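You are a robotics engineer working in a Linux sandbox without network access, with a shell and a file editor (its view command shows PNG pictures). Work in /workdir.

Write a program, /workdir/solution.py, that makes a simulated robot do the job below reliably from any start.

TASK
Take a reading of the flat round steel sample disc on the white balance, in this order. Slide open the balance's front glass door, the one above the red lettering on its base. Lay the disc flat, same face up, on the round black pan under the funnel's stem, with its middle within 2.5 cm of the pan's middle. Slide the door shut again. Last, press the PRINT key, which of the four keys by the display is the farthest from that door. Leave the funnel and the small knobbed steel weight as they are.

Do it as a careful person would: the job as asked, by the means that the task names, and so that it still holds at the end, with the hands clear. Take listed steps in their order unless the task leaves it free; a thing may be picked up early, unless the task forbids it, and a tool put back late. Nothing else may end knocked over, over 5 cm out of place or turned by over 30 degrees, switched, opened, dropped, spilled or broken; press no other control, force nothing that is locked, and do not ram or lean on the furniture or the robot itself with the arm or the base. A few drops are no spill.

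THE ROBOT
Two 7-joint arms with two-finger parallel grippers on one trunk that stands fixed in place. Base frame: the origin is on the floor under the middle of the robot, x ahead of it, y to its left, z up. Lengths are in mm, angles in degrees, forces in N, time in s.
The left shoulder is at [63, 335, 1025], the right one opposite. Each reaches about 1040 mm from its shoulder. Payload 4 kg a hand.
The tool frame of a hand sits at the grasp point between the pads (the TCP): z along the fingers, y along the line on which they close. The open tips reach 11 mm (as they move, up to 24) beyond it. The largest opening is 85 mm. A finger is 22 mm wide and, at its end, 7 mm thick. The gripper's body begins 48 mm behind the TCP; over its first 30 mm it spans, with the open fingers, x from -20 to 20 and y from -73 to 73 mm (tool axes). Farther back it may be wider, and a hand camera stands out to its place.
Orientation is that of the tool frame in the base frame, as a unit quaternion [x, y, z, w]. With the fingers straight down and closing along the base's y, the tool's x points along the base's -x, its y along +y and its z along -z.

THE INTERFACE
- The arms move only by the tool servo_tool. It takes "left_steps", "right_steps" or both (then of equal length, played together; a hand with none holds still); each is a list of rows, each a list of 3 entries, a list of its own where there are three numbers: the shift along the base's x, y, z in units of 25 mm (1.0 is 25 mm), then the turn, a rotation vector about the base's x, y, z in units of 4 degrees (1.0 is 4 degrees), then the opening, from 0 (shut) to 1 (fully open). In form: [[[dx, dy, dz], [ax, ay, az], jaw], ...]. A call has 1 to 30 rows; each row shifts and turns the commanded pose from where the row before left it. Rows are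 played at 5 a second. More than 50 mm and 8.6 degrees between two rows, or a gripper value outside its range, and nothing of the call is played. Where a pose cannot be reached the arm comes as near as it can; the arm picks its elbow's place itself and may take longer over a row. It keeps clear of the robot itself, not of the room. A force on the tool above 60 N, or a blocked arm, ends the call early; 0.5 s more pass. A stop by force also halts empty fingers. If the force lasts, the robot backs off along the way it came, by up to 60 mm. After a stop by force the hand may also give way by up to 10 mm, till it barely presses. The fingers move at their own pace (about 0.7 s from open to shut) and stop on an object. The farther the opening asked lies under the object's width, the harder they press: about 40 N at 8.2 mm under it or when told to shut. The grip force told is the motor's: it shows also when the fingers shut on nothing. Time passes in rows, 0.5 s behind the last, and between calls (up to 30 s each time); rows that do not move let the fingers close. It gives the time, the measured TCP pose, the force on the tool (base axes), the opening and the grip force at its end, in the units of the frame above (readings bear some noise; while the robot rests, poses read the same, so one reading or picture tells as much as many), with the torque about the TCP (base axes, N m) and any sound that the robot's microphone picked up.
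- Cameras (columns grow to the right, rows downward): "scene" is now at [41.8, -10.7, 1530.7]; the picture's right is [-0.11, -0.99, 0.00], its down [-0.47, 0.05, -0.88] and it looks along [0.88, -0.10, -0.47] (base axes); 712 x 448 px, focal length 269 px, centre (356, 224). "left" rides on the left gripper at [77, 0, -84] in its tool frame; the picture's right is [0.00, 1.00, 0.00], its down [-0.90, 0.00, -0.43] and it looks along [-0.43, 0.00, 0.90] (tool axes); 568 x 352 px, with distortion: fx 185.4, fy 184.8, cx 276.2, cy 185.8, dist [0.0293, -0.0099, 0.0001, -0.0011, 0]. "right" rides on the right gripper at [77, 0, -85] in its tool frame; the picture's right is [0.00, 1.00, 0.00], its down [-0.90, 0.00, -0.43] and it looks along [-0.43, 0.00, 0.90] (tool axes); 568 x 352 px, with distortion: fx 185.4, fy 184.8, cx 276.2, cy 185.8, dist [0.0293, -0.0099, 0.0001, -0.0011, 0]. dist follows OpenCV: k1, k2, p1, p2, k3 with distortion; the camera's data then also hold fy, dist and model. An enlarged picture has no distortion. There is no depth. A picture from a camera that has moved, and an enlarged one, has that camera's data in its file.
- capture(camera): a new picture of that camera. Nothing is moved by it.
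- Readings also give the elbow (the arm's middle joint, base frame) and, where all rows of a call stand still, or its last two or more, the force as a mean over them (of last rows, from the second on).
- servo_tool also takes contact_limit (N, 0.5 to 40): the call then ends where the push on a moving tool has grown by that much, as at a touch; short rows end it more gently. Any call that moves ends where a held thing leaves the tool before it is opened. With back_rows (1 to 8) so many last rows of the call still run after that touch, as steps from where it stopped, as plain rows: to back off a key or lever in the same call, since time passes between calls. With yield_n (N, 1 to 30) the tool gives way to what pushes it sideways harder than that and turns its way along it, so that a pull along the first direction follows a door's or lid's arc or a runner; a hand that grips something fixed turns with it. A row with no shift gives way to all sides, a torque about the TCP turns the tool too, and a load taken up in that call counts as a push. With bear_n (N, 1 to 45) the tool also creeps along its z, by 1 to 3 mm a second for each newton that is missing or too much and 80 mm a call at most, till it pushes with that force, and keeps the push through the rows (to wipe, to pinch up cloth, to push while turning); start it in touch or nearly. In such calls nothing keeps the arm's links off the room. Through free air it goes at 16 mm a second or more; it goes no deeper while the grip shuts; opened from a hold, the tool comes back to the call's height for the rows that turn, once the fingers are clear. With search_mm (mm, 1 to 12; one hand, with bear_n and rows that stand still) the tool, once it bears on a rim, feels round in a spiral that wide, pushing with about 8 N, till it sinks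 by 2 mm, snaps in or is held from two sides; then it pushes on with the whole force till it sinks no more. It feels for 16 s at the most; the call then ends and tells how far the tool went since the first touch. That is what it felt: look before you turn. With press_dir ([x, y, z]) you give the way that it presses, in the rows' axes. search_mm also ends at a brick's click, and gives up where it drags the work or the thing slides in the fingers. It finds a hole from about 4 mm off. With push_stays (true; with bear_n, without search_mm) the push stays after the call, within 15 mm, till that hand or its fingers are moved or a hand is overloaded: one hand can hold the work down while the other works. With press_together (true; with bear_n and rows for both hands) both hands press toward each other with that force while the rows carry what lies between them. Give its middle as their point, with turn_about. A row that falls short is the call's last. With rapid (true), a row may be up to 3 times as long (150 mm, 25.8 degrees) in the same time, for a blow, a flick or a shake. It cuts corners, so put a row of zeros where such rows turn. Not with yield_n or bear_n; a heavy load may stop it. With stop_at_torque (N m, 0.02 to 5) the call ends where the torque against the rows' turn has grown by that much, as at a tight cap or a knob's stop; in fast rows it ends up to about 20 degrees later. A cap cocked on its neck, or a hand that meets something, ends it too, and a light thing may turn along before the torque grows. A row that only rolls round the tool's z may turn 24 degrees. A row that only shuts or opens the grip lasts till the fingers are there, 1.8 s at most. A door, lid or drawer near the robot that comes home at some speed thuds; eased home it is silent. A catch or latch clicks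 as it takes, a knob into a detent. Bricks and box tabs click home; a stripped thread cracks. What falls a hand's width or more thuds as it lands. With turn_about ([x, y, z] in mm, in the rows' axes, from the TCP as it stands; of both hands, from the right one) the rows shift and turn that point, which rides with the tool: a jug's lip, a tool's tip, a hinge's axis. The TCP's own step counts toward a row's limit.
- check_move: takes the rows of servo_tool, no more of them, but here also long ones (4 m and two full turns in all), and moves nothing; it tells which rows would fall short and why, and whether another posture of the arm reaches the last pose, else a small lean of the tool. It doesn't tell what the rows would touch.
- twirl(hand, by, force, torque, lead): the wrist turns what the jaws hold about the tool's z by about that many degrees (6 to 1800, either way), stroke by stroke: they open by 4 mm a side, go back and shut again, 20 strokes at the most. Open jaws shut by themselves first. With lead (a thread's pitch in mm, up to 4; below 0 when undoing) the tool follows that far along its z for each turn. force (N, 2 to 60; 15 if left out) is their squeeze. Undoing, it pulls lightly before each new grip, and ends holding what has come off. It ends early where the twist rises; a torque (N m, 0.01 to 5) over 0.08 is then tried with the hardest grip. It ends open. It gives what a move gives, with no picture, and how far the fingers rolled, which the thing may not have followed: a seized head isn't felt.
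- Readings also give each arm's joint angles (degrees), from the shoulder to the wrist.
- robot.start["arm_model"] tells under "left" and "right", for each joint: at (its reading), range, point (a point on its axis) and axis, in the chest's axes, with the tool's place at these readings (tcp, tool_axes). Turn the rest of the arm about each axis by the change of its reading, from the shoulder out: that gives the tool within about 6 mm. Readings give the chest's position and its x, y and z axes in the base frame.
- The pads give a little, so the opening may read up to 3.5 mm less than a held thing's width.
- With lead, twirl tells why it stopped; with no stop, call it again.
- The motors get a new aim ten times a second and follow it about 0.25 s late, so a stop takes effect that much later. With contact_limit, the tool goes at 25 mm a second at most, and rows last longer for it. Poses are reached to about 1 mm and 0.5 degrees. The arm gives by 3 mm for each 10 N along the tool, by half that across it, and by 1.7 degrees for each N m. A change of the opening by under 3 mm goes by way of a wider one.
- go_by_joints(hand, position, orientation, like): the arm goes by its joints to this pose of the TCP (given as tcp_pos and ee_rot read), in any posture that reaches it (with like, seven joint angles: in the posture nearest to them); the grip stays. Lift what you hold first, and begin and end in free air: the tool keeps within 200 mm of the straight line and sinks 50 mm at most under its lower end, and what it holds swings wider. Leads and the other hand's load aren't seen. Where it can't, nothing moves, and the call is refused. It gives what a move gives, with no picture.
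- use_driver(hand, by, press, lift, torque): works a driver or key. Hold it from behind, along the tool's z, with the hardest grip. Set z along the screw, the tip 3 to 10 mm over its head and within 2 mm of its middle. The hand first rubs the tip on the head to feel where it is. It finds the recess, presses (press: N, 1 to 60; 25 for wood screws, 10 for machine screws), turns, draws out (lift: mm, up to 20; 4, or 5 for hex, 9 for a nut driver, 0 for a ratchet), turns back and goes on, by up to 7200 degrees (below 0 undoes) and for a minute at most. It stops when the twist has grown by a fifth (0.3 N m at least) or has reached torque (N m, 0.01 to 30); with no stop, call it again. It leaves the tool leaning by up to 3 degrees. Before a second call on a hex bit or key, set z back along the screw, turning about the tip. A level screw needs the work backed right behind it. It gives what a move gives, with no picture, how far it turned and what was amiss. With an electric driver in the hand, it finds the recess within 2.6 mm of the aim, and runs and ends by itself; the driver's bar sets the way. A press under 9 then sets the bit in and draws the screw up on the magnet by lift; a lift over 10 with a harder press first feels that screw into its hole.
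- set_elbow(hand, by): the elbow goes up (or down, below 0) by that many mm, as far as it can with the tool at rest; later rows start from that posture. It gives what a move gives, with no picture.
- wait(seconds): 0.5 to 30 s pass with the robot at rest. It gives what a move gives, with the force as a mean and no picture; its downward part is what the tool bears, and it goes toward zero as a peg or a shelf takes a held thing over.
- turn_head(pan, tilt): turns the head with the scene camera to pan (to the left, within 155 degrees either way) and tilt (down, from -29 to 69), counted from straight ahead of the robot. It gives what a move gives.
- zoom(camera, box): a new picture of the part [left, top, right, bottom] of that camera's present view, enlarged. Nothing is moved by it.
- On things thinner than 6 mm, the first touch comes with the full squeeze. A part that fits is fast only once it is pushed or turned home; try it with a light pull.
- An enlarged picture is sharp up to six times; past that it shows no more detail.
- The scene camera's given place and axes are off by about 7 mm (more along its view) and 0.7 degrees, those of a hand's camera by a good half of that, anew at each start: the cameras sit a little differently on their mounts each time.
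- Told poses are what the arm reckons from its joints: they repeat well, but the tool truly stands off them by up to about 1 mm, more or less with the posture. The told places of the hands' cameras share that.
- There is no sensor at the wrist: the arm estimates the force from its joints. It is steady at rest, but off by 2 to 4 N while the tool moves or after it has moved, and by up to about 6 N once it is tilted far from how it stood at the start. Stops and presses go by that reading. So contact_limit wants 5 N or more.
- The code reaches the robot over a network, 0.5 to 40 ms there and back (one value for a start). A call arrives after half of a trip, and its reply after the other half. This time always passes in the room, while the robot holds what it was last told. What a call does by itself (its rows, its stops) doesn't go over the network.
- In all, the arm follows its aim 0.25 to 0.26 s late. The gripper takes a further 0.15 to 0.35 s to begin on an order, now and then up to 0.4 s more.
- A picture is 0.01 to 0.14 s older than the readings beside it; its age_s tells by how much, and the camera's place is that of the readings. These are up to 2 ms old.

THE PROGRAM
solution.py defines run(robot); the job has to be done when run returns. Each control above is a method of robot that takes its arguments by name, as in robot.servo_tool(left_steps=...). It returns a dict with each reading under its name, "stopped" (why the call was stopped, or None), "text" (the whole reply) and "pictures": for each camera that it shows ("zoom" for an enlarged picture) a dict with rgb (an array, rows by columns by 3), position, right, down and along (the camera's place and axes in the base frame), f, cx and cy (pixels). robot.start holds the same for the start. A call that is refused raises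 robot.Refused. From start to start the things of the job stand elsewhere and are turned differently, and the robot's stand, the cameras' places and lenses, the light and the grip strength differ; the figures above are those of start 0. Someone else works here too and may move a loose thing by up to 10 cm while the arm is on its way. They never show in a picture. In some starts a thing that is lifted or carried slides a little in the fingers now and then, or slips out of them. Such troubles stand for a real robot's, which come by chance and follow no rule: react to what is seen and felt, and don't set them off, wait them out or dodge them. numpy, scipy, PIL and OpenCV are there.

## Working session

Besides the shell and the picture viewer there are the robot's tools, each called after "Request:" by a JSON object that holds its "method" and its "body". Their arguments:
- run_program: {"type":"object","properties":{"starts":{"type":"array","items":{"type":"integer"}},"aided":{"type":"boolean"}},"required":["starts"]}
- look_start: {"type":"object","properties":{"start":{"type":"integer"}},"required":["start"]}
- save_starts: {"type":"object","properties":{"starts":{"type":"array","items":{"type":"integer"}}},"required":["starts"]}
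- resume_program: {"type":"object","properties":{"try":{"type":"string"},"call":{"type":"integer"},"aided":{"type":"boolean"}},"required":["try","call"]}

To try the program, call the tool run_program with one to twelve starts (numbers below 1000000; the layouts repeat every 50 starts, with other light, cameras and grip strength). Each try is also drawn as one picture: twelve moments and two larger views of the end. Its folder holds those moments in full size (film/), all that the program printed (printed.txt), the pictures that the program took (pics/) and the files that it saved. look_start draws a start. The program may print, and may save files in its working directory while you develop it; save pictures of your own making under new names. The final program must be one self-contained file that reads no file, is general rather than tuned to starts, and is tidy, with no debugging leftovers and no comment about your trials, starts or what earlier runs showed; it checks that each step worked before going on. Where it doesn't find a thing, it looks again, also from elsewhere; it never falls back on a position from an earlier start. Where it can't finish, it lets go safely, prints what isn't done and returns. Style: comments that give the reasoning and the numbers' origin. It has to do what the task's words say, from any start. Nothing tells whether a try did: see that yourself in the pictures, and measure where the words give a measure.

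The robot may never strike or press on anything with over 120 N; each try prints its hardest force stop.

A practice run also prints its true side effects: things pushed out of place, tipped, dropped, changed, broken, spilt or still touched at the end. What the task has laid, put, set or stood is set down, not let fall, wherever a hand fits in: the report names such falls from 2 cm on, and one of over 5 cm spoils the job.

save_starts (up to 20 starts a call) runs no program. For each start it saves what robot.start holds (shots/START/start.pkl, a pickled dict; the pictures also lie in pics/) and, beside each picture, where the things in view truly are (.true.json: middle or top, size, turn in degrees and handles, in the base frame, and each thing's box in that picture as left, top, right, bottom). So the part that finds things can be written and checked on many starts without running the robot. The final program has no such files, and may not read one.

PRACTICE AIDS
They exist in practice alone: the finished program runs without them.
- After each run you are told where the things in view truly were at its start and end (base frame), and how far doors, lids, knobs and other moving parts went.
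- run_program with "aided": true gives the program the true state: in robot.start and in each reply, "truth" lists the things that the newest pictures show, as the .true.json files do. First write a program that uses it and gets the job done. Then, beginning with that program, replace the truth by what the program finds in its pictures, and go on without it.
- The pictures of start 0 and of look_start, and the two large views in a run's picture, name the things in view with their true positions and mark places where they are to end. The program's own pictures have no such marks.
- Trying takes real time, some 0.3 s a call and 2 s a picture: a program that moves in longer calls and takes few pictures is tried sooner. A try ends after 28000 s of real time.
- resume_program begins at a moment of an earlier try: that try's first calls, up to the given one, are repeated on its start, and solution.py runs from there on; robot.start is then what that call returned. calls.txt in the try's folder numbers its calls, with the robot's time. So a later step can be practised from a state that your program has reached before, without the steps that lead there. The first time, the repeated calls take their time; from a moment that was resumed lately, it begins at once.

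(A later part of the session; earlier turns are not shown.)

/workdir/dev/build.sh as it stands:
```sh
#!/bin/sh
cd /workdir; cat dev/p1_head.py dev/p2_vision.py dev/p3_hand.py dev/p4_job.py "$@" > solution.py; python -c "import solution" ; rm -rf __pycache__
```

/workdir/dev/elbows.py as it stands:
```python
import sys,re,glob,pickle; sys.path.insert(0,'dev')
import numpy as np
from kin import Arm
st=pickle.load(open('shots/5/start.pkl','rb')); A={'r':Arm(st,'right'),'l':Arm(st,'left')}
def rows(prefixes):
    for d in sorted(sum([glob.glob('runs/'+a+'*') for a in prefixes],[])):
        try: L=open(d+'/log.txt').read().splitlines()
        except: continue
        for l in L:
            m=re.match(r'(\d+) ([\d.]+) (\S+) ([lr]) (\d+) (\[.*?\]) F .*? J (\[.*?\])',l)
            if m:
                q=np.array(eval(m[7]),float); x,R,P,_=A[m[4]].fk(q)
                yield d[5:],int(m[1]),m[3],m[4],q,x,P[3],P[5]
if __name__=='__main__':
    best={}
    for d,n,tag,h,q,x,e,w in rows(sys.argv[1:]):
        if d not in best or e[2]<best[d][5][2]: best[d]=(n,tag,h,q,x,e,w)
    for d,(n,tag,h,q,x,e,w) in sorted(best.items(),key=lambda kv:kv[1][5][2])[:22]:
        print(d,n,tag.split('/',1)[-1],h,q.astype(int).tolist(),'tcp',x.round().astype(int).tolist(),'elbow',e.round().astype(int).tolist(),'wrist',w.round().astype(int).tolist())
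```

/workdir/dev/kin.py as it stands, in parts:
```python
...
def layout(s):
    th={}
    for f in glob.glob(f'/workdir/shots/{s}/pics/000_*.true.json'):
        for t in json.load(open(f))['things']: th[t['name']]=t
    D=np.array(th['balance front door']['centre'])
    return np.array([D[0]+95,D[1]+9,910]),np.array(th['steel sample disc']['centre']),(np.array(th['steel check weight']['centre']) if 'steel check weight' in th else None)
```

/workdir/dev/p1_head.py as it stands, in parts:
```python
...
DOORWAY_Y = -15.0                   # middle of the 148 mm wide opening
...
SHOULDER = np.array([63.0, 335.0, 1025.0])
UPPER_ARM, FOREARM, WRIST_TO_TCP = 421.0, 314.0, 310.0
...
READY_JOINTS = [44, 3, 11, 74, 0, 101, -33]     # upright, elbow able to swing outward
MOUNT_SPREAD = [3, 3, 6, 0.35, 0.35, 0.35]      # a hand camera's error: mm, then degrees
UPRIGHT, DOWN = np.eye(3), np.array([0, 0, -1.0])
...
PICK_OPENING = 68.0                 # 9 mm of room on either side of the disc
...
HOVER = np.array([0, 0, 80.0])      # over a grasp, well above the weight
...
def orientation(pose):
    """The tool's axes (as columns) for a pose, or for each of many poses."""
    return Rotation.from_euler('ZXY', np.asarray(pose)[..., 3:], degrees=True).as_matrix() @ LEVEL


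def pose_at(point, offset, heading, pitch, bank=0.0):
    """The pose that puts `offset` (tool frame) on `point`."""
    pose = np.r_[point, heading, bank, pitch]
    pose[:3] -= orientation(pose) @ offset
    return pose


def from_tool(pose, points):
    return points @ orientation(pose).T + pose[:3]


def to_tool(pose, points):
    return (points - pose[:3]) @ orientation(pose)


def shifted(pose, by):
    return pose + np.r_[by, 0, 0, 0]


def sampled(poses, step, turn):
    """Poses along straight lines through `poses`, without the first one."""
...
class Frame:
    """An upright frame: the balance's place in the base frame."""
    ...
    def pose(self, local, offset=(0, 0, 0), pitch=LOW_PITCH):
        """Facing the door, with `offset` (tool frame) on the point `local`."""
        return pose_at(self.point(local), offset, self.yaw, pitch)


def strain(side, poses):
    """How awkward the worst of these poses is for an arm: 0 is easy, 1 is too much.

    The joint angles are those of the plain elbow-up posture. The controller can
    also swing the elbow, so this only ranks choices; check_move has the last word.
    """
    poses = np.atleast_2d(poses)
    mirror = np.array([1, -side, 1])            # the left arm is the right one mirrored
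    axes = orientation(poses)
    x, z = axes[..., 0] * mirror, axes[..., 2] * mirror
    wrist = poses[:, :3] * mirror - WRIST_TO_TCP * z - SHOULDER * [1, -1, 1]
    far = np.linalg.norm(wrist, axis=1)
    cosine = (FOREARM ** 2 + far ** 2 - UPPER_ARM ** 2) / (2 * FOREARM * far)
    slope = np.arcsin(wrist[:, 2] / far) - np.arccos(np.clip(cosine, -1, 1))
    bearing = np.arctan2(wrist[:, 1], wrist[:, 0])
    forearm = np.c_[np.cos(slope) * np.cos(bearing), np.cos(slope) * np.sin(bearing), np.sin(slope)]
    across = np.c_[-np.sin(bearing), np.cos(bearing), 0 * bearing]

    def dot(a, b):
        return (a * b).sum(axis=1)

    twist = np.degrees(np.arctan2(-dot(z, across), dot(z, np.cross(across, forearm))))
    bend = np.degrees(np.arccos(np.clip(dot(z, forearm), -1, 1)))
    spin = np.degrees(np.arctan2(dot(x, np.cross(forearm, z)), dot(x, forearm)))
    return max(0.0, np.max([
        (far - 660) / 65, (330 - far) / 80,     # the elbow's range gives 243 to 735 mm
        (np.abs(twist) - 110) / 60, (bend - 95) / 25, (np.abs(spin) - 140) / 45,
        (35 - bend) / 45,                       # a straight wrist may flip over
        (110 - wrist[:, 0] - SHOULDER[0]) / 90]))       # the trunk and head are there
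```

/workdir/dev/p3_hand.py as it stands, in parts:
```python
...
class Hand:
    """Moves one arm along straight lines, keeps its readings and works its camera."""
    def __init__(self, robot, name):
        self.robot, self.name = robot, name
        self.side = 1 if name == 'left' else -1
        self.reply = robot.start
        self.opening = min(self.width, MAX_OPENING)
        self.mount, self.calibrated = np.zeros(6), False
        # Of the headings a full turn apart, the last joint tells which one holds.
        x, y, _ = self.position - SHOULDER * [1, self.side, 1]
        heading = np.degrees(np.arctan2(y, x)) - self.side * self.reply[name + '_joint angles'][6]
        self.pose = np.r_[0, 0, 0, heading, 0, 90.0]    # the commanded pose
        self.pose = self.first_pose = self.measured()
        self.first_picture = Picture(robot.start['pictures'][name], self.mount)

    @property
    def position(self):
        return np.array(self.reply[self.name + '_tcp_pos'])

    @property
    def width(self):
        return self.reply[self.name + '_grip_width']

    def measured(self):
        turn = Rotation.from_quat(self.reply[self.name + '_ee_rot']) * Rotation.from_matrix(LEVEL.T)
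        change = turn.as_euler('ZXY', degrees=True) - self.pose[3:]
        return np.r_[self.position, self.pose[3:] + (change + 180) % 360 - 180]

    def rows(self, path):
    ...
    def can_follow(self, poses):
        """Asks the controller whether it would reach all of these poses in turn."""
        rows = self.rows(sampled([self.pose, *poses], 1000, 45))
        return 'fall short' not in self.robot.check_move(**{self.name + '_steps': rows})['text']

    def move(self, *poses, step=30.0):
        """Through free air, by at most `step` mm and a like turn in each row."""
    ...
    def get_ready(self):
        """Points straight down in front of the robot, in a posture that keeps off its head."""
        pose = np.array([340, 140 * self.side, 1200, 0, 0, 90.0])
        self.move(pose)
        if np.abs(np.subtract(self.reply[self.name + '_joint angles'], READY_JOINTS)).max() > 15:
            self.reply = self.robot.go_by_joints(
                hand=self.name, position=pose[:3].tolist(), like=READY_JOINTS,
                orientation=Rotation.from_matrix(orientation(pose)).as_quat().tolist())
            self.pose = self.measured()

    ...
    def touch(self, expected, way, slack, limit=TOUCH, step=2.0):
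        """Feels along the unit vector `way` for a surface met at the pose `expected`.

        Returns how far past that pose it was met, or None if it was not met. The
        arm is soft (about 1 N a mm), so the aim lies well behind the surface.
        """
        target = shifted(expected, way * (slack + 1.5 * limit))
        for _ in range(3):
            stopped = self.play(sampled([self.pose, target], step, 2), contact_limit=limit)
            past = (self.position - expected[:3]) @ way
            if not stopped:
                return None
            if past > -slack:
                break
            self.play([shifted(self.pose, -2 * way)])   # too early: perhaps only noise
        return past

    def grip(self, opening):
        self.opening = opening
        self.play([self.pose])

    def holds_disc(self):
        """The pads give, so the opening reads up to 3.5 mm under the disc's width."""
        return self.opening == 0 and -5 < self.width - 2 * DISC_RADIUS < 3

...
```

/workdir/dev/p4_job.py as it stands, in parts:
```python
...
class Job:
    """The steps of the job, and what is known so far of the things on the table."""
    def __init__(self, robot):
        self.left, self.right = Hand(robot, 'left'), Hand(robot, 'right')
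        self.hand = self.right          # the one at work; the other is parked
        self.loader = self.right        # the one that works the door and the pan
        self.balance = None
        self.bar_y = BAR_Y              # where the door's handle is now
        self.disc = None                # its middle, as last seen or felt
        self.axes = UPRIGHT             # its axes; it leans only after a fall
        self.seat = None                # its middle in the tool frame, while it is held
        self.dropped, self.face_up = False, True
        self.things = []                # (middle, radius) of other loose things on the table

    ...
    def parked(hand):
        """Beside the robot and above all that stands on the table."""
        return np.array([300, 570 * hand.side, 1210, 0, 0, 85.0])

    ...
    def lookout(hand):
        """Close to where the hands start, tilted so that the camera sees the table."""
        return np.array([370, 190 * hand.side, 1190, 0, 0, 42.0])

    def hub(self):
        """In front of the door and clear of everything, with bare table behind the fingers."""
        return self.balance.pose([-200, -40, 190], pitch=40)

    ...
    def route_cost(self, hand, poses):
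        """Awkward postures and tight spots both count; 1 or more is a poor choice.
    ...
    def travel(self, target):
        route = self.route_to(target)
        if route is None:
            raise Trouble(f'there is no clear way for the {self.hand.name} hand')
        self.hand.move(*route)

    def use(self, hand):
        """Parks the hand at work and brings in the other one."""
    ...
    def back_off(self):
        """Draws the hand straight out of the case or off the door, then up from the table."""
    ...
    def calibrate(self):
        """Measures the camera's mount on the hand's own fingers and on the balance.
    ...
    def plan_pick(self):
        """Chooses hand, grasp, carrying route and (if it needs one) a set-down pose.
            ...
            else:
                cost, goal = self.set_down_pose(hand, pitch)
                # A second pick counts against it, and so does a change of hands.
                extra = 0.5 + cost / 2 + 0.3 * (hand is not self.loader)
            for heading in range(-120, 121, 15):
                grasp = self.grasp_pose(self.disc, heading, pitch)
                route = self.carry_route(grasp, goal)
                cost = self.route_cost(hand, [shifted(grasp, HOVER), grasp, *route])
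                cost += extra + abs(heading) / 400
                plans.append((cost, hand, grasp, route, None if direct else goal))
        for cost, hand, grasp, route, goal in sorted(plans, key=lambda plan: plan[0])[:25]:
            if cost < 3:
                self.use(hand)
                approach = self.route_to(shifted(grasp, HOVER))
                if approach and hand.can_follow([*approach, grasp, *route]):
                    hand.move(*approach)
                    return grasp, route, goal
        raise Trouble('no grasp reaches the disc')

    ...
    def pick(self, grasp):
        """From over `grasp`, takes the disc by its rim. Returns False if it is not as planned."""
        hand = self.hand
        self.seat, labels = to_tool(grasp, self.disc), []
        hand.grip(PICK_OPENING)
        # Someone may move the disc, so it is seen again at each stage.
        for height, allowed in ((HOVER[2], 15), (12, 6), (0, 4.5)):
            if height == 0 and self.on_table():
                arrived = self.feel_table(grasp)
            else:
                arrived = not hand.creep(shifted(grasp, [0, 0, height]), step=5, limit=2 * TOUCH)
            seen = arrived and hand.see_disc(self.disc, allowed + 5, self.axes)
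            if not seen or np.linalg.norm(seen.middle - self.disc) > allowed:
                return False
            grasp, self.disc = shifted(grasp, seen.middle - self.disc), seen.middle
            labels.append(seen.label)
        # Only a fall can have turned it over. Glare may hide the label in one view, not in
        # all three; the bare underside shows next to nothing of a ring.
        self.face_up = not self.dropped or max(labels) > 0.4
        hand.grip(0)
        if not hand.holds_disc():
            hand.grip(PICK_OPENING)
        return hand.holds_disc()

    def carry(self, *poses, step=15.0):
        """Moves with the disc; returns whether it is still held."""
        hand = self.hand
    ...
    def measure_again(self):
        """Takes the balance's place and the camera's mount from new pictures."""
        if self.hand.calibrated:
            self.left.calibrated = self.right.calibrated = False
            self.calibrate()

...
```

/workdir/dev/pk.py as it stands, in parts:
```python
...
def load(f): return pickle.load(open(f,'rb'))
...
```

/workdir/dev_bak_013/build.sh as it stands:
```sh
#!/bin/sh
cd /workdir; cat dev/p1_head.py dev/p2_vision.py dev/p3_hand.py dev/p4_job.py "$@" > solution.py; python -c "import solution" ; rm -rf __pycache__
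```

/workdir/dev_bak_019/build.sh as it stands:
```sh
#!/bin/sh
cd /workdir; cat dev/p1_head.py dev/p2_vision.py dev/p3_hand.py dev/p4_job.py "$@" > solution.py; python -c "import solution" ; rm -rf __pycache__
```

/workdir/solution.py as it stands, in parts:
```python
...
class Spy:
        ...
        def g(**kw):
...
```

```bash
cd /workdir; python - <<'EOF'
import sys; sys.path.insert(0,'dev')
import numpy as np
from elbows import rows
R=[(e[0],d,n,tag[-28:],h,q.astype(int).tolist(),e.round().tolist()) for d,n,tag,h,q,x,e,w in rows(['012','016','017','019','020'])]
for r in sorted(R)[:4]: print(r[1:])
def edit(path, pairs):
    s=open(path).read()
    for a,b in pairs:
        assert s.count(a)==1,(path,s.count(a),a)
        s=s.replace(a,b)
    open(path,'w').write(s)
edit('dev/p1_head.py',[
("""    The joint angles are those of the plain elbow-up posture. The controller can
    also swing the elbow, so this only ranks choices; check_move has the last word.
""","""    The joint angles are those of the plain elbow-up posture. The elbow can also
    swing, so this only ranks choices; Hand.can_follow has the last word.
"""),
("""        (110 - wrist[:, 0] - SHOULDER[0]) / 90]))       # the trunk and head are there
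""","""        (110 - wrist[:, 0] - SHOULDER[0]) / 90]))       # the trunk and head are there


class Arm:
    \"\"\"An arm's joints, from the robot's own arm model.\"\"\"

    def __init__(self, start, name):
        model, chest = start['arm_model'][name], np.array(start['chest axes'])
        self.angles = np.array(model['at'])
        self.points = np.vstack([model['point'], model['tcp']]) @ chest + start['chest position']
        self.axes = np.vstack([model['axis'], model['tool_axes']]) @ chest

    def bent(self, angles):
        \"\"\"A point on each joint's axis, then the TCP; each joint's axis, then the tool's three.\"\"\"
        points, axes = self.points.copy(), self.axes.copy()
        for joint, angle in enumerate(angles - self.angles):
            turn = Rotation.from_rotvec(axes[joint] * angle, degrees=True).as_matrix().T
            points[joint:] = (points[joint:] - points[joint]) @ turn + points[joint]
            axes[joint:] = axes[joint:] @ turn
        return points, axes

    def elbow_path(self, angles, poses):
        \"\"\"Where the elbow goes along closely spaced poses: the controller turns the joints the least.\"\"\"
        elbows = []
        for position, goal in zip(poses[:, :3], orientation(poses)):
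            points, axes = self.bent(angles)
            elbows.append(points[3])
            miss = np.r_[(position - points[7]) / WRIST_TO_TCP, Rotation.from_matrix(goal @ axes[7:]).as_rotvec()]
            rates = np.c_[np.cross(axes[:7], points[7] - points[:7]) / WRIST_TO_TCP, axes[:7]]
            angles = angles + np.degrees(rates @ np.linalg.solve(rates.T @ rates + 1e-3 * np.eye(6), miss))
        return np.array(elbows)
"""),
("""MOUNT_SPREAD =""","""# An elbow behind this x may come round the head's mast; under this z, the forearm nears the table.
ELBOW_LIMITS = np.array([-110.0, -np.inf, 1120.0])
MOUNT_SPREAD ="""),
])
edit('dev/p3_hand.py',[
("""        self.reply = robot.start
""","""        self.arm, self.reply = Arm(robot.start, name), robot.start
"""),
("""SHOULDER * [1, self.side, 1]
        heading = np.degrees(np.arctan2(y, x)) - self.side * self.reply[name + '_joint angles'][6]
""","""SHOULDER * [1, self.side, 1]
        heading = np.degrees(np.arctan2(y, x)) - self.side * self.joints[6]
"""),
("""    def measured(self):
""","""    @property
    def joints(self):
        return np.array(self.reply[self.name + '_joint angles'])

    def measured(self):
"""),
("""        \"\"\"Asks the controller whether it would reach all of these poses in turn.\"\"\"
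""","""        \"\"\"Whether the controller would reach these poses in turn, with the elbow up and in front.\"\"\"
        elbows = self.arm.elbow_path(self.joints, sampled([self.pose, *poses], 12, 4))
        if (elbows < np.minimum(ELBOW_LIMITS, elbows[0] - 10)).any():
            return False
"""),
("""        if np.abs(np.subtract(self.reply[self.name + '_joint angles'], READY_JOINTS)).max() > 15:
""","""        if np.abs(self.joints - READY_JOINTS).max() > 15:
"""),
("""            if not stopped:
                return None
""","""            if not stopped:
                # A force that grows over two calls may stop neither, but it holds the hand back.
                if (target[:3] - self.position) @ way < limit / 2:
                    return None
                self.play([self.measured()])
                break
"""),
])
edit('dev/p4_job.py',[
("""        self.things = []  ""","""        self.failed = []                # (hand, heading, pitch) of grasps that did not take it
        self.things = []  """),
("""                cost += extra + abs(heading) / 400
""","""                cost += extra + abs(heading) / 400 + 0.6 * sum(
                    hand is other and np.abs(grasp[3:] - angles).sum() < 35 for other, angles in self.failed)
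"""),
("""                    hand.move(*approach)
""","""                    self.failed.append((hand, grasp[3:]))       # until the disc is held
                    hand.move(*approach)
"""),
("""# (hand, heading, pitch) of grasps""","""# hand and angles of the grasps"""),
("""        if not hand.holds_disc():
            hand.grip(PICK_OPENING)
        return hand.holds_disc()
""","""        if not hand.holds_disc():
            hand.grip(PICK_OPENING)
            return False
        self.failed = []
        return True
"""),
("""        \"\"\"Takes the balance's place and the camera's mount from new pictures.\"\"\"
        if self.hand.calibrated:
""","""        \"\"\"Straightens the arm's posture; takes the balance's place from new pictures.\"\"\"
        if self.hand.calibrated:
            self.travel(self.lookout(self.hand))
            self.hand.get_ready()
"""),
])
EOF
sh dev/build.sh; awk 'length>110{print FNR": "length}' solution.py
cat > dev/plan_grid.py <<'EOF'
import sys,time,pickle; sys.path.insert(0,'dev')
from kin import layout
exec(''.join(open(f'dev/{n}.py').read() for n in ('p1_head','p2_vision','p3_hand','p4_job')))
np.set_printoptions(precision=0,suppress=True)
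# offline robot: least-norm joints with limits; no self collision
class Fake:
    class Refused(Exception): pass
    def __init__(s,n):
        s.start=pickle.load(open(f'shots/{n}/start.pkl','rb')); s.rng=np.array(s.start['arm_model']['left']['range'])
def roll(hand,q,poses):
    arm=hand.arm; worst=0; E=[]
    for position, goal in zip(poses[:, :3], orientation(poses)):
        for _ in range(2):
            points, axes = arm.bent(q)
            miss = np.r_[(position - points[7]) / 310, Rotation.from_matrix(goal @ axes[7:]).as_rotvec()]
            rates = np.c_[np.cross(axes[:7], points[7] - points[:7]) / 310, axes[:7]]
            q = np.clip(q + np.degrees(rates @ np.linalg.solve(rates.T @ rates + 1e-3 * np.eye(6), miss)),*hand.robot.rng.T)
        worst=max(worst,np.linalg.norm(miss)*310); E.append(points[3])
    return q,worst,np.array(E)
def play(h,path,**o):
    q,w,E=roll(h,h.joints,sampled([h.pose,*path],12,4)); h.pose=path[-1]; h.E=np.minimum(getattr(h,'E',1e4),E.min(0)); h.worst=max(getattr(h,'worst',0),w)
    h.reply=dict(h.reply); h.reply[h.name+'_joint angles']=q; h.reply[h.name+'_tcp_pos']=h.pose[:3]; h.reply['stopped']=None
Hand.play=play
def can(h,poses):
    elbows = h.arm.elbow_path(h.joints, sampled([h.pose, *poses], 12, 4))
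    if (elbows < np.minimum(ELBOW_LIMITS, elbows[0] - 10)).any(): return False
    return roll(h,h.joints,sampled([h.pose,*poses],12,4))[1]<12
Hand.can_follow=can
def ready(h):
    h.pose=np.array([340,140*h.side,1200,0,0,90.]); h.reply=dict(h.reply)
    q=np.array(READY_JOINTS,float); q,_,_=roll(h,q,np.array([h.pose]*8)); h.reply[h.name+'_joint angles']=q
Hand.get_ready=ready
def cal(j): j.hand.calibrated=True; j.travel(j.hub())
Job.calibrate=cal
def trial(n,d=None):
    r=Fake(n); j=Job(r); B,d0,w=layout(n); j.balance=Frame([*B,0]); j.disc=np.array(d0 if d is None else [*d,914.]); j.things=[] if w is None or d is not None else [(np.array(w,float),15)]
    j.right.get_ready(); j.calibrate()
    if n%50==7: j.loader=j.left; j.use(j.left)
    hand=j.hand; pose=pose_at(np.r_[j.disc[:2],910],[27,0,290],0,90); pose[0]=max(pose[0],330); pose[1]=hand.side*max(hand.side*pose[1],-65)
    if strain(hand.side,pose)<0.8: hand.move(pose)
    t=time.time()
    try: g,route,goal=j.plan_pick()
    except Trouble as e: return 'NONE '+str(e)
    t=time.time()-t; h=j.hand; h.move(g); q=h.joints; h.move(*route)
    return f"{h.name[0]} {g[[3,5]]} c%.2f J{q} E{h.E[[0,2]]} {'direct' if goal is None else goal[3]} %.1fs"%(j.route_cost(h,[shifted(g,HOVER),g,*route]),t)
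if __name__=='__main__':
    from multiprocessing import Pool
    with Pool(8) as p:
        for n,o in zip(range(50),p.map(trial,range(50))): print(n,layout(n)[1][:2],o)
EOF
nproc; time OMP_NUM_THREADS=1 python dev/plan_grid.py
```

```text
('012_start29', 213, 'use/travel/move', 'r', [33, -22, -14, 114, 34, 56, -59], [-71.0, -421.0, 1414.0])
('012_start23', 130, 'press_print/use/move', 'l', [34, -22, -13, 114, 34, 57, -60], [-69.0, 424.0, 1414.0])
('012_start44', 113, 'press_print/use/move', 'l', [34, -22, -13, 114, 34, 57, -59], [-69.0, 424.0, 1414.0])
('012_start57', 20, 'slide_door/use/move', 'l', [34, -22, -13, 114, 34, 57, -59], [-69.0, 424.0, 1414.0])
224: 114
2
0 [638. -88.] r [-30.  25.] c0.00 J[  75.   54.   43.   95.   53.   38. -123.] E[  87. 1244.] direct 2.4s
1 [218. -47.] r [-45.  65.] c0.00 J[  74.   21.   -8.  110.   25.   67. -140.] E[  77. 1360.] 0.0 1.8s
2 [ 635. -424.] r [-45.  65.] c0.00 J[ 19.  33.  29.  93.   2.  39. -42.] E[ -23. 1378.] 0.0 3.1s
3 [542.  13.] r [-30.  25.] c0.00 J[  85.   55.   36.   87.   46.   56. -122.] E[  87. 1253.] direct 2.1s
4 [370. -42.] r [-30.  25.] c0.29 J[  83.   42.    1.  108.   59.   78. -152.] E[  77. 1335.] direct 2.2s
5 [ 176. -291.] r [-75.  25.] c0.77 J[  80.   36.   -3.  130.   21.   79. -175.] E[  17. 1365.] direct 3.2s
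6 [180.  68.] r [ 0. 90.] c0.20 J[ 64.  22. -12. 102.   5.  56. -78.] E[  77. 1365.] -60.0 2.4s
7 [ 708. -232.] l [ 0. 25.] c0.57 J[ 68.  67.  30.  51.  48.  40. -96.] E[ -45. 1132.] direct 2.4s
8 [273. 105.] r [ 0. 65.] c0.00 J[ 79.  27.  -1. 100.  32.  54. -99.] E[  86. 1336.] 0.0 2.1s
9 [451.  29.] r [-15.  25.] c0.29 J[  85.   44.   14.  107.   71.   61. -144.] E[  77. 1328.] direct 1.8s
10 [435. -86.] r [-30.  25.] c0.51 J[  74.   40.    3.  114.   67.   71. -153.] E[  70. 1345.] direct 2.3s
11 [268. -44.] r [ 0. 65.] c0.00 J[  66.   11.  -11.  125.   39.   45. -104.] E[  70. 1362.] 0.0 1.8s
12 [ 347. -178.] r [-60.  25.] c0.42 J[  65.   42.   -9.  110.   46.   88. -163.] E[  24. 1336.] direct 2.4s
13 [ 515. -232.] r [-75.  25.] c0.13 J[  56.   51.   19.   88.   42.   81. -136.] E[  85. 1286.] direct 2.7s
14 [275. 110.] r [ 0. 65.] c0.00 J[ 78.  27.  -1.  98.  32.  54. -99.] E[  77. 1382.] 0.0 2.3s
15 [ 442. -147.] r [-60.  25.] c0.20 J[  66.   47.    8.   97.   48.   83. -146.] E[  81. 1309.] direct 2.0s
16 [ 442. -424.] r [ 0. 90.] c0.33 J[ 19.  23.  45. 107. -19.  58.  34.] E[  31. 1331.] -60.0 2.5s
17 [ 487. -294.] r [-75.  25.] c0.29 J[  51.   46.   15.  101.   48.   76. -144.] E[  62. 1318.] direct 2.7s
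18 [425.  22.] r [-30.  25.] c0.15 J[  82.   48.    9.   93.   57.   76. -140.] E[  77. 1305.] direct 2.0s
19 [ 472. -160.] r [-60.  25.] c0.16 J[  65.   47.   11.   96.   49.   80. -143.] E[  85. 1309.] direct 2.4s
20 [ 488. -120.] r [-60.  25.] c0.07 J[  68.   52.   17.   86.   44.   82. -136.] E[  87. 1285.] direct 2.4s
21 [ 232. -182.] r [-60.  25.] c0.59 J[  73.   42.  -19.  115.   35.   92. -175.] E[   9. 1338.] direct 2.5s
22 [490. -84.] r [-30.  65.] c0.02 J[ 53.  27.  11. 100.  25.  49. -89.] E[  85. 1346.] 0.0 2.2s
23 [188.  62.] r [-45.  65.] c0.19 J[  85.   32.   -2.   90.   20.   76. -140.] E[  77. 1362.] 0.0 2.1s
24 [ 624. -149.] r [-45.  25.] c0.00 J[  73.   57.   46.   90.   38.   48. -117.] E[  88. 1234.] direct 2.3s
25 [ 681. -113.] r [-30.  25.] c0.00 J[  73.   58.   51.   93.   45.   30. -115.] E[  88. 1231.] direct 2.1s
26 [ 725. -121.] r [ 0. 65.] c0.00 J[ 23.  42.   3.  71.  10.  44. -27.] E[  88. 1333.] 30.0 2.6s
27 [ 572. -141.] r [-45.  25.] c0.03 J[  73.   51.   35.   96.   49.   55. -129.] E[  87. 1282.] direct 2.5s
28 [ 285. -148.] r [-30.  65.] c0.00 J[  57.    8.  -10.  128.   34.   52. -120.] E[  36. 1332.] 0.0 2.2s
29 [480. 133.] r [ 0. 25.] c0.18 J[  79.   46.    8.  100.   84.   56. -140.] E[  77. 1318.] direct 1.8s
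30 [409. -65.] r [-45.  25.] c0.18 J[  76.   47.    5.   97.   51.   82. -146.] E[  77. 1314.] direct 2.5s
31 [410. 112.] r [-15.  25.] c0.00 J[  90.   49.   13.   91.   61.   69. -135.] E[  66. 1298.] direct 2.1s
32 [456.  16.] r [-30.  25.] c0.02 J[  83.   49.   15.   93.   56.   71. -137.] E[  86. 1301.] direct 2.3s
33 [575. -15.] r [-15.  25.] c0.10 J[  76.   46.   26.  105.   80.   44. -143.] E[  86. 1316.] direct 2.2s
34 [ 434. -142.] r [-60.  25.] c0.21 J[  67.   47.    7.   96.   47.   84. -146.] E[  79. 1312.] direct 2.5s
35 [471.  27.] r [-15.  25.] c0.18 J[  79.   43.    8.  106.   75.   63. -145.] E[  77. 1329.] direct 2.0s
36 [ 578. -184.] r [-60.  25.] c0.00 J[  61.   53.   25.   86.   46.   70. -129.] E[  88. 1266.] direct 2.2s
37 [342. -22.] r [-45.  25.] c0.19 J[  83.   49.    3.   91.   46.   90. -148.] E[  77. 1302.] direct 2.3s
38 [383. 174.] r [-15.  25.] c0.09 J[  94.   55.   16.   77.   54.   73. -126.] E[  40. 1263.] direct 2.1s
39 [ 327. -428.] r [75. 65.] c0.06 J[ 81. -64.  74. 122.  40.  72.  52.] E[ -31. 1217.] 0.0 2.8s
40 [ 441. -128.] r [-30.  65.] c0.01 J[ 53.  19.  10. 112.  30.  46. -94.] E[  77. 1386.] 0.0 2.3s
41 [498.  26.] r [-15.  25.] c0.15 J[  87.   46.   26.  105.   69.   51. -140.] E[  81. 1315.] direct 2.1s
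42 [220. 211.] r [45. 65.] c0.00 J[ 74.  28. -11.  97.  34.  39. -61.] E[  77. 1364.] 0.0 2.2s
43 [220. -91.] r [15. 90.] c0.20 J[ 53.   6.  -3. 123.   0.  50. -42.] E[  63. 1337.] -60.0 2.3s
44 [214.  14.] r [-45.  65.] c0.00 J[  80.   27.   -4.   99.   22.   71. -139.] E[  77. 1362.] 0.0 2.3s
45 [ 339. -169.] r [-60.  25.] c0.42 J[  66.   43.   -8.  109.   45.   89. -163.] E[  29. 1327.] direct 1.9s
46 [459. 243.] r [ 0. 25.] c0.07 J[  88.   56.   17.   76.   65.   57. -122.] E[  77. 1261.] direct 2.4s
47 [479. -68.] r [-45.  25.] c0.07 J[  76.   49.   17.   93.   50.   74. -137.] E[  87. 1299.] direct 1.5s
48 [ 430. -174.] r [-60.  25.] c0.27 J[  63.   44.    3.  103.   50.   83. -151.] E[  63. 1309.] direct 1.3s
49 [325. -26.] r [-45.  25.] c0.29 J[  85.   48.    3.   93.   44.   90. -149.] E[  77. 1305.] direct 0.4s
real	0m18.902s
user	0m35.322s
sys	0m0.378s
```

```bash
cd /workdir; cat > dev/dry.py <<'EOF'

# ---- DEV harness: dry runs of the planner in free air (layout 7), virtual balance and disc
import random
def run(robot):
    job=Job(robot); rnd=random.Random(int(abs(job.right.first_pose[0]*1000+job.left.first_pose[1]*77)))
    out=open('dry.txt','w'); E=[]
    _play=Hand.play
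    def play(h,path,**o):
        for k in range(0,len(path),6):
            r=_play(h,path[k:k+6],**o); p,_=h.arm.bent(h.joints)
            fore=np.linspace(p[3],p[5],8); over=fore[fore[:,0]>90]
            E.append((p[3][0],p[3][2],over[:,2].min() if len(over) else 2000))
            if r: return r
    Hand.play=play
    def cal(j): j.hand.calibrated=True; j.travel(j.hub())
    Job.calibrate=cal
    job.left.move(job.parked(job.left))
    for trial in range(8):
        B=[587,rnd.choice([29,29,79,129,179]),910]; d=np.array([rnd.uniform(172,290),rnd.uniform(-500,B[1]+150),914.])
        job.balance=Frame([*B,0]); job.disc=d.copy(); job.failed=[]; job.things=[]; E.clear(); said=[]
        try:
            if trial: job.travel(job.lookout(job.hand))
            job.hand.get_ready(); job.use(job.right); job.travel(job.hub()); E.clear()
            hand=job.hand; pose=pose_at(np.r_[d[:2],910],[27,0,290],0,90); pose[0]=max(pose[0],330); pose[1]=min(pose[1],65)
            job.travel(pose)
            for k in range(3):
                g,route,goal=job.plan_pick(); job.failed=[]; hand=job.hand
                said.append(f'{hand.name[0]} {g[3]:.0f} {g[5]:.0f}')
                hand.move(g,step=10); said.append('miss %.1f'%np.linalg.norm(hand.position-g[:3])); said.append(str(hand.joints.astype(int).tolist()))
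                job.seat=to_tool(g,job.disc); hand.move(*route,step=15)
                if goal is None: break
                hand.move(goal); job.disc=from_tool(goal,job.seat); job.back_off()
                pose=pose_at(np.r_[job.disc[:2],910],[27,0,290],0,90); pose[1]=hand.side*max(hand.side*pose[1],-65); job.travel(pose)
            hand.move(job.balance.pose([-150,DOORWAY_Y,111],job.seat),job.balance.pose([-100,DOORWAY_Y,109],job.seat),job.balance.pose([-150,DOORWAY_Y,111],job.seat)); res='ok'
        except (Trouble,robot.Refused) as e:
            res='FAIL '+str(e)[:120]
            try: job.back_off()
            except Exception as e2: res+=' | '+str(e2)[:60]
        print(B[1],d[:2].round().astype(int).tolist(),res,'E',np.min(E,axis=0).round().astype(int).tolist() if E else None,'|',' '.join(said),file=out,flush=True)
EOF
sh dev/build.sh dev/dry.py
```

```text
(no output)
```

Request:
{"method": "run_program", "body": {"starts": [7,57,107,157,207,257,307,357], "aided": true}}

```text
start 7: the program ran to its end; ended at 343 s after 315 calls; force stops 0; side effects: none; picture: runs/023_start7/film.png
truly, at the start (base frame, mm): balance front door middle [842.0, 170.0, 1099.0], slid to 0.0 (shut 0.0, open 160.0); steel sample disc middle [708.0, -232.0, 914.0], turned 84.0 degrees
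truly, at the end (base frame, mm): balance front door middle [842.0, 170.0, 1099.0], slid to 0.0 (shut 0.0, open 160.0); steel sample disc middle [708.0, -232.0, 914.0], turned 84.0 degrees; middle of the weighing pan top [925.0, 166.0, 1006.0], turned -90.0 degrees; control pendant plug middle [575.0, 650.0, 922.0], turned -90.0 degrees; control pendant cord middle [597.0, 632.0, 919.0]; analytical balance cord middle [778.0, 402.0, 919.0]; sample number dial middle [694.0, 697.0, 1050.0], turned to 0.0 degrees (shut 0.0, open 180.0)
truly, parts that move: balance front door slides from 0 (shut) to 160 (open) mm: 0 at the start, 0 to 0 on the way, 0 at the end; sample number dial turns from 0 (shut) to 180 (open) degrees: 0 at the start, 0 to 0 on the way, 0 at the end

start 57: the program ran to its end; ended at 336 s after 300 calls; force stops 0; side effects: none; picture: runs/023_start57/film.png
truly, at the start (base frame, mm): balance front door middle [842.0, 170.0, 1099.0], slid to 0.0 (shut 0.0, open 160.0); steel sample disc middle [708.0, -232.0, 914.0], turned 84.0 degrees; balance print key middle [997.0, -5.0, 959.0], slid to -0.0 (shut 0.0, open 2.0)
truly, at the end (base frame, mm): balance front door middle [842.0, 170.0, 1099.0], slid to 0.0 (shut 0.0, open 160.0); steel sample disc middle [708.0, -232.0, 914.0], turned 84.0 degrees; middle of the weighing pan top [925.0, 166.0, 1006.0], turned -90.0 degrees; balance print key middle [997.0, -5.0, 959.0], slid to -0.0 (shut 0.0, open 2.0); control pendant plug middle [575.0, 650.0, 922.0], turned -90.0 degrees; control pendant cord middle [597.0, 632.0, 919.0]; analytical balance cord middle [778.0, 402.0, 919.0]; sample number dial middle [695.0, 697.0, 1050.0], turned to 0.0 degrees (shut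 0.0, open 180.0); red stop button middle [737.0, 605.0, 1117.0], slid to 0.0 (shut 0.0, open 5.0)
truly, parts that move: balance front door slides from 0 (shut) to 160 (open) mm: 0 at the start, 0 to 0 on the way, 0 at the end; balance print key slides from 0 (shut) to 2 (open) mm: -0 at the start, -0 to -0 on the way, -0 at the end; sample number dial turns from 0 (shut) to 180 (open) degrees: 0 at the start, 0 to 0 on the way, 0 at the end; balance power key slides from 0 (shut) to 2 (open) mm: -0 at the start, -0 to -0 on the way, -0 at the end; balance tare key slides from 0 (shut) to 2 (open) mm: -0 at the start, -0 to -0 on the way, -0 at the end; red stop button slides from 0 (shut) to 5 (open) mm: 0 at the start, 0 to 0 on the way, 0 at the end

start 107: the program ran to its end; ended at 334 s after 283 calls; force stops 0; side effects: none; picture: runs/023_start107/film.png
truly, at the start (base frame, mm): balance front door middle [842.0, 170.0, 1099.0], slid to 0.0 (shut 0.0, open 160.0); steel sample disc middle [708.0, -232.0, 914.0], turned 84.0 degrees; middle of the weighing pan top [925.0, 166.0, 1006.0], turned -90.0 degrees; balance print key middle [997.0, -5.0, 959.0], slid to -0.0 (shut 0.0, open 2.0)
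truly, at the end (base frame, mm): balance front door middle [842.0, 170.0, 1099.0], slid to 0.0 (shut 0.0, open 160.0); steel sample disc middle [708.0, -232.0, 914.0], turned 84.0 degrees; middle of the weighing pan top [925.0, 166.0, 1006.0], turned -90.0 degrees; balance print key middle [997.0, -5.0, 959.0], slid to -0.0 (shut 0.0, open 2.0); steel check weight middle [768.0, -150.0, 930.0], turned -90.0 degrees; control pendant plug middle [575.0, 650.0, 922.0], turned -90.0 degrees; control pendant cord middle [597.0, 632.0, 919.0]; sample number dial middle [695.0, 697.0, 1050.0], turned to 0.0 degrees (shut 0.0, open 180.0); red stop button middle [737.0, 605.0, 1117.0], slid to 0.0 (shut 0.0, open 5.0)
truly, parts that move: balance front door slides from 0 (shut) to 160 (open) mm: 0 at the start, 0 to 0 on the way, 0 at the end; balance print key slides from 0 (shut) to 2 (open) mm: -0 at the start, -0 to -0 on the way, -0 at the end; sample number dial turns from 0 (shut) to 180 (open) degrees: 0 at the start, 0 to 0 on the way, 0 at the end; balance power key slides from 0 (shut) to 2 (open) mm: -0 at the start, -0 to -0 on the way, -0 at the end; balance tare key slides from 0 (shut) to 2 (open) mm: -0 at the start, -0 to -0 on the way, -0 at the end; red stop button slides from 0 (shut) to 5 (open) mm: 0 at the start, 0 to 0 on the way, 0 at the end

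start 157: the program ran to its end; ended at 344 s after 306 calls; force stops 0; side effects: none; picture: runs/023_start157/film.png
truly, at the start (base frame, mm): balance front door middle [842.0, 170.0, 1099.0], slid to 0.0 (shut 0.0, open 160.0); steel sample disc middle [708.0, -232.0, 914.0], turned 84.0 degrees; middle of the weighing pan top [925.0, 166.0, 1006.0], turned -90.0 degrees
truly, at the end (base frame, mm): balance front door middle [842.0, 170.0, 1099.0], slid to 0.0 (shut 0.0, open 160.0); steel sample disc middle [708.0, -232.0, 914.0], turned 84.0 degrees; middle of the weighing pan top [925.0, 166.0, 1006.0], turned -90.0 degrees; steel check weight middle [768.0, -150.0, 930.0], turned -90.0 degrees; control pendant plug middle [575.0, 650.0, 922.0], turned -90.0 degrees; control pendant cord middle [597.0, 632.0, 919.0]; sample number dial middle [694.0, 697.0, 1050.0], turned to 0.0 degrees (shut 0.0, open 180.0); red stop button middle [737.0, 605.0, 1117.0], slid to 0.0 (shut 0.0, open 5.0)
truly, parts that move: balance front door slides from 0 (shut) to 160 (open) mm: 0 at the start, 0 to 0 on the way, 0 at the end; sample number dial turns from 0 (shut) to 180 (open) degrees: 0 at the start, 0 to 0 on the way, 0 at the end; red stop button slides from 0 (shut) to 5 (open) mm: 0 at the start, 0 to 0 on the way, 0 at the end

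start 207: the program ran to its end; ended at 322 s after 280 calls; force stops 0; side effects: none; picture: runs/023_start207/film.png
truly, at the start (base frame, mm): balance front door middle [842.0, 170.0, 1099.0], slid to 0.0 (shut 0.0, open 160.0); steel sample disc middle [708.0, -232.0, 914.0], turned 84.0 degrees; middle of the weighing pan top [925.0, 166.0, 1006.0], turned -90.0 degrees
truly, at the end (base frame, mm): balance front door middle [842.0, 170.0, 1099.0], slid to 0.0 (shut 0.0, open 160.0); steel sample disc middle [708.0, -232.0, 914.0], turned 84.0 degrees; middle of the weighing pan top [925.0, 166.0, 1006.0], turned -90.0 degrees; control pendant plug middle [575.0, 650.0, 922.0], turned -90.0 degrees; control pendant cord middle [597.0, 632.0, 919.0]; analytical balance cord middle [778.0, 402.0, 919.0]; sample number dial middle [695.0, 697.0, 1050.0], turned to 0.0 degrees (shut 0.0, open 180.0); red stop button middle [737.0, 605.0, 1117.0], slid to 0.0 (shut 0.0, open 5.0)
truly, parts that move: balance front door slides from 0 (shut) to 160 (open) mm: 0 at the start, 0 to 0 on the way, 0 at the end; sample number dial turns from 0 (shut) to 180 (open) degrees: 0 at the start, 0 to 0 on the way, 0 at the end; red stop button slides from 0 (shut) to 5 (open) mm: 0 at the start, 0 to 0 on the way, 0 at the end

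start 257: the program ran to its end; ended at 314 s after 269 calls; force stops 0; side effects: none; picture: runs/023_start257/film.png
truly, at the start (base frame, mm): balance front door middle [842.0, 170.0, 1099.0], slid to 0.0 (shut 0.0, open 160.0); steel sample disc middle [708.0, -232.0, 914.0], turned 84.0 degrees; middle of the weighing pan top [925.0, 166.0, 1006.0], turned -90.0 degrees
truly, at the end (base frame, mm): balance front door middle [842.0, 170.0, 1099.0], slid to 0.0 (shut 0.0, open 160.0); steel sample disc middle [708.0, -232.0, 914.0], turned 84.0 degrees; middle of the weighing pan top [925.0, 166.0, 1006.0], turned -90.0 degrees; control pendant plug middle [575.0, 650.0, 922.0], turned -90.0 degrees; control pendant cord middle [597.0, 632.0, 919.0]; sample number dial middle [695.0, 697.0, 1050.0], turned to 0.0 degrees (shut 0.0, open 180.0); steel check weight middle [768.0, -150.0, 930.0], turned -90.0 degrees; red stop button middle [737.0, 605.0, 1117.0], slid to 0.0 (shut 0.0, open 5.0)
truly, parts that move: balance front door slides from 0 (shut) to 160 (open) mm: 0 at the start, 0 to 0 on the way, 0 at the end; sample number dial turns from 0 (shut) to 180 (open) degrees: 0 at the start, 0 to 0 on the way, 0 at the end; red stop button slides from 0 (shut) to 5 (open) mm: 0 at the start, 0 to 0 on the way, 0 at the end

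start 307: the program ran to its end; ended at 388 s after 318 calls; force stops 0; side effects: none; picture: runs/023_start307/film.png
truly, at the start (base frame, mm): balance front door middle [842.0, 170.0, 1099.0], slid to 0.0 (shut 0.0, open 160.0); steel sample disc middle [708.0, -232.0, 914.0], turned 84.0 degrees; middle of the weighing pan top [925.0, 166.0, 1006.0], turned -90.0 degrees
truly, at the end (base frame, mm): balance front door middle [842.0, 170.0, 1099.0], slid to 0.0 (shut 0.0, open 160.0); steel sample disc middle [708.0, -232.0, 914.0], turned 84.0 degrees; middle of the weighing pan top [925.0, 166.0, 1006.0], turned -90.0 degrees; steel check weight middle [768.0, -150.0, 930.0], turned -90.0 degrees; control pendant plug middle [575.0, 650.0, 922.0], turned -90.0 degrees; control pendant cord middle [597.0, 632.0, 919.0]; sample number dial middle [695.0, 697.0, 1050.0], turned to 0.0 degrees (shut 0.0, open 180.0); red stop button middle [737.0, 605.0, 1117.0], slid to 0.0 (shut 0.0, open 5.0)
truly, parts that move: balance front door slides from 0 (shut) to 160 (open) mm: 0 at the start, 0 to 0 on the way, 0 at the end; sample number dial turns from 0 (shut) to 180 (open) degrees: 0 at the start, 0 to 0 on the way, 0 at the end; red stop button slides from 0 (shut) to 5 (open) mm: 0 at the start, 0 to 0 on the way, 0 at the end

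start 357: the program ran to its end; ended at 333 s after 284 calls; force stops 0; side effects: none; picture: runs/023_start357/film.png
truly, at the start (base frame, mm): balance front door middle [842.0, 170.0, 1099.0], slid to 0.0 (shut 0.0, open 160.0); steel sample disc middle [708.0, -232.0, 914.0], turned 84.0 degrees; middle of the weighing pan top [925.0, 166.0, 1006.0], turned -90.0 degrees
truly, at the end (base frame, mm): balance front door middle [842.0, 170.0, 1099.0], slid to 0.0 (shut 0.0, open 160.0); steel sample disc middle [708.0, -232.0, 914.0], turned 84.0 degrees; middle of the weighing pan top [925.0, 166.0, 1006.0], turned -90.0 degrees; steel check weight middle [768.0, -150.0, 930.0], turned -90.0 degrees; control pendant plug middle [575.0, 650.0, 922.0], turned -90.0 degrees; control pendant cord middle [597.0, 632.0, 919.0]; sample number dial middle [695.0, 697.0, 1050.0], turned to 0.0 degrees (shut 0.0, open 180.0); red stop button middle [737.0, 605.0, 1117.0], slid to 0.0 (shut 0.0, open 5.0)
truly, parts that move: balance front door slides from 0 (shut) to 160 (open) mm: 0 at the start, 0 to 0 on the way, 0 at the end; sample number dial turns from 0 (shut) to 180 (open) degrees: 0 at the start, 0 to 0 on the way, 0 at the end; red stop button slides from 0 (shut) to 5 (open) mm: 0 at the start, 0 to 0 on the way, 0 at the end
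```

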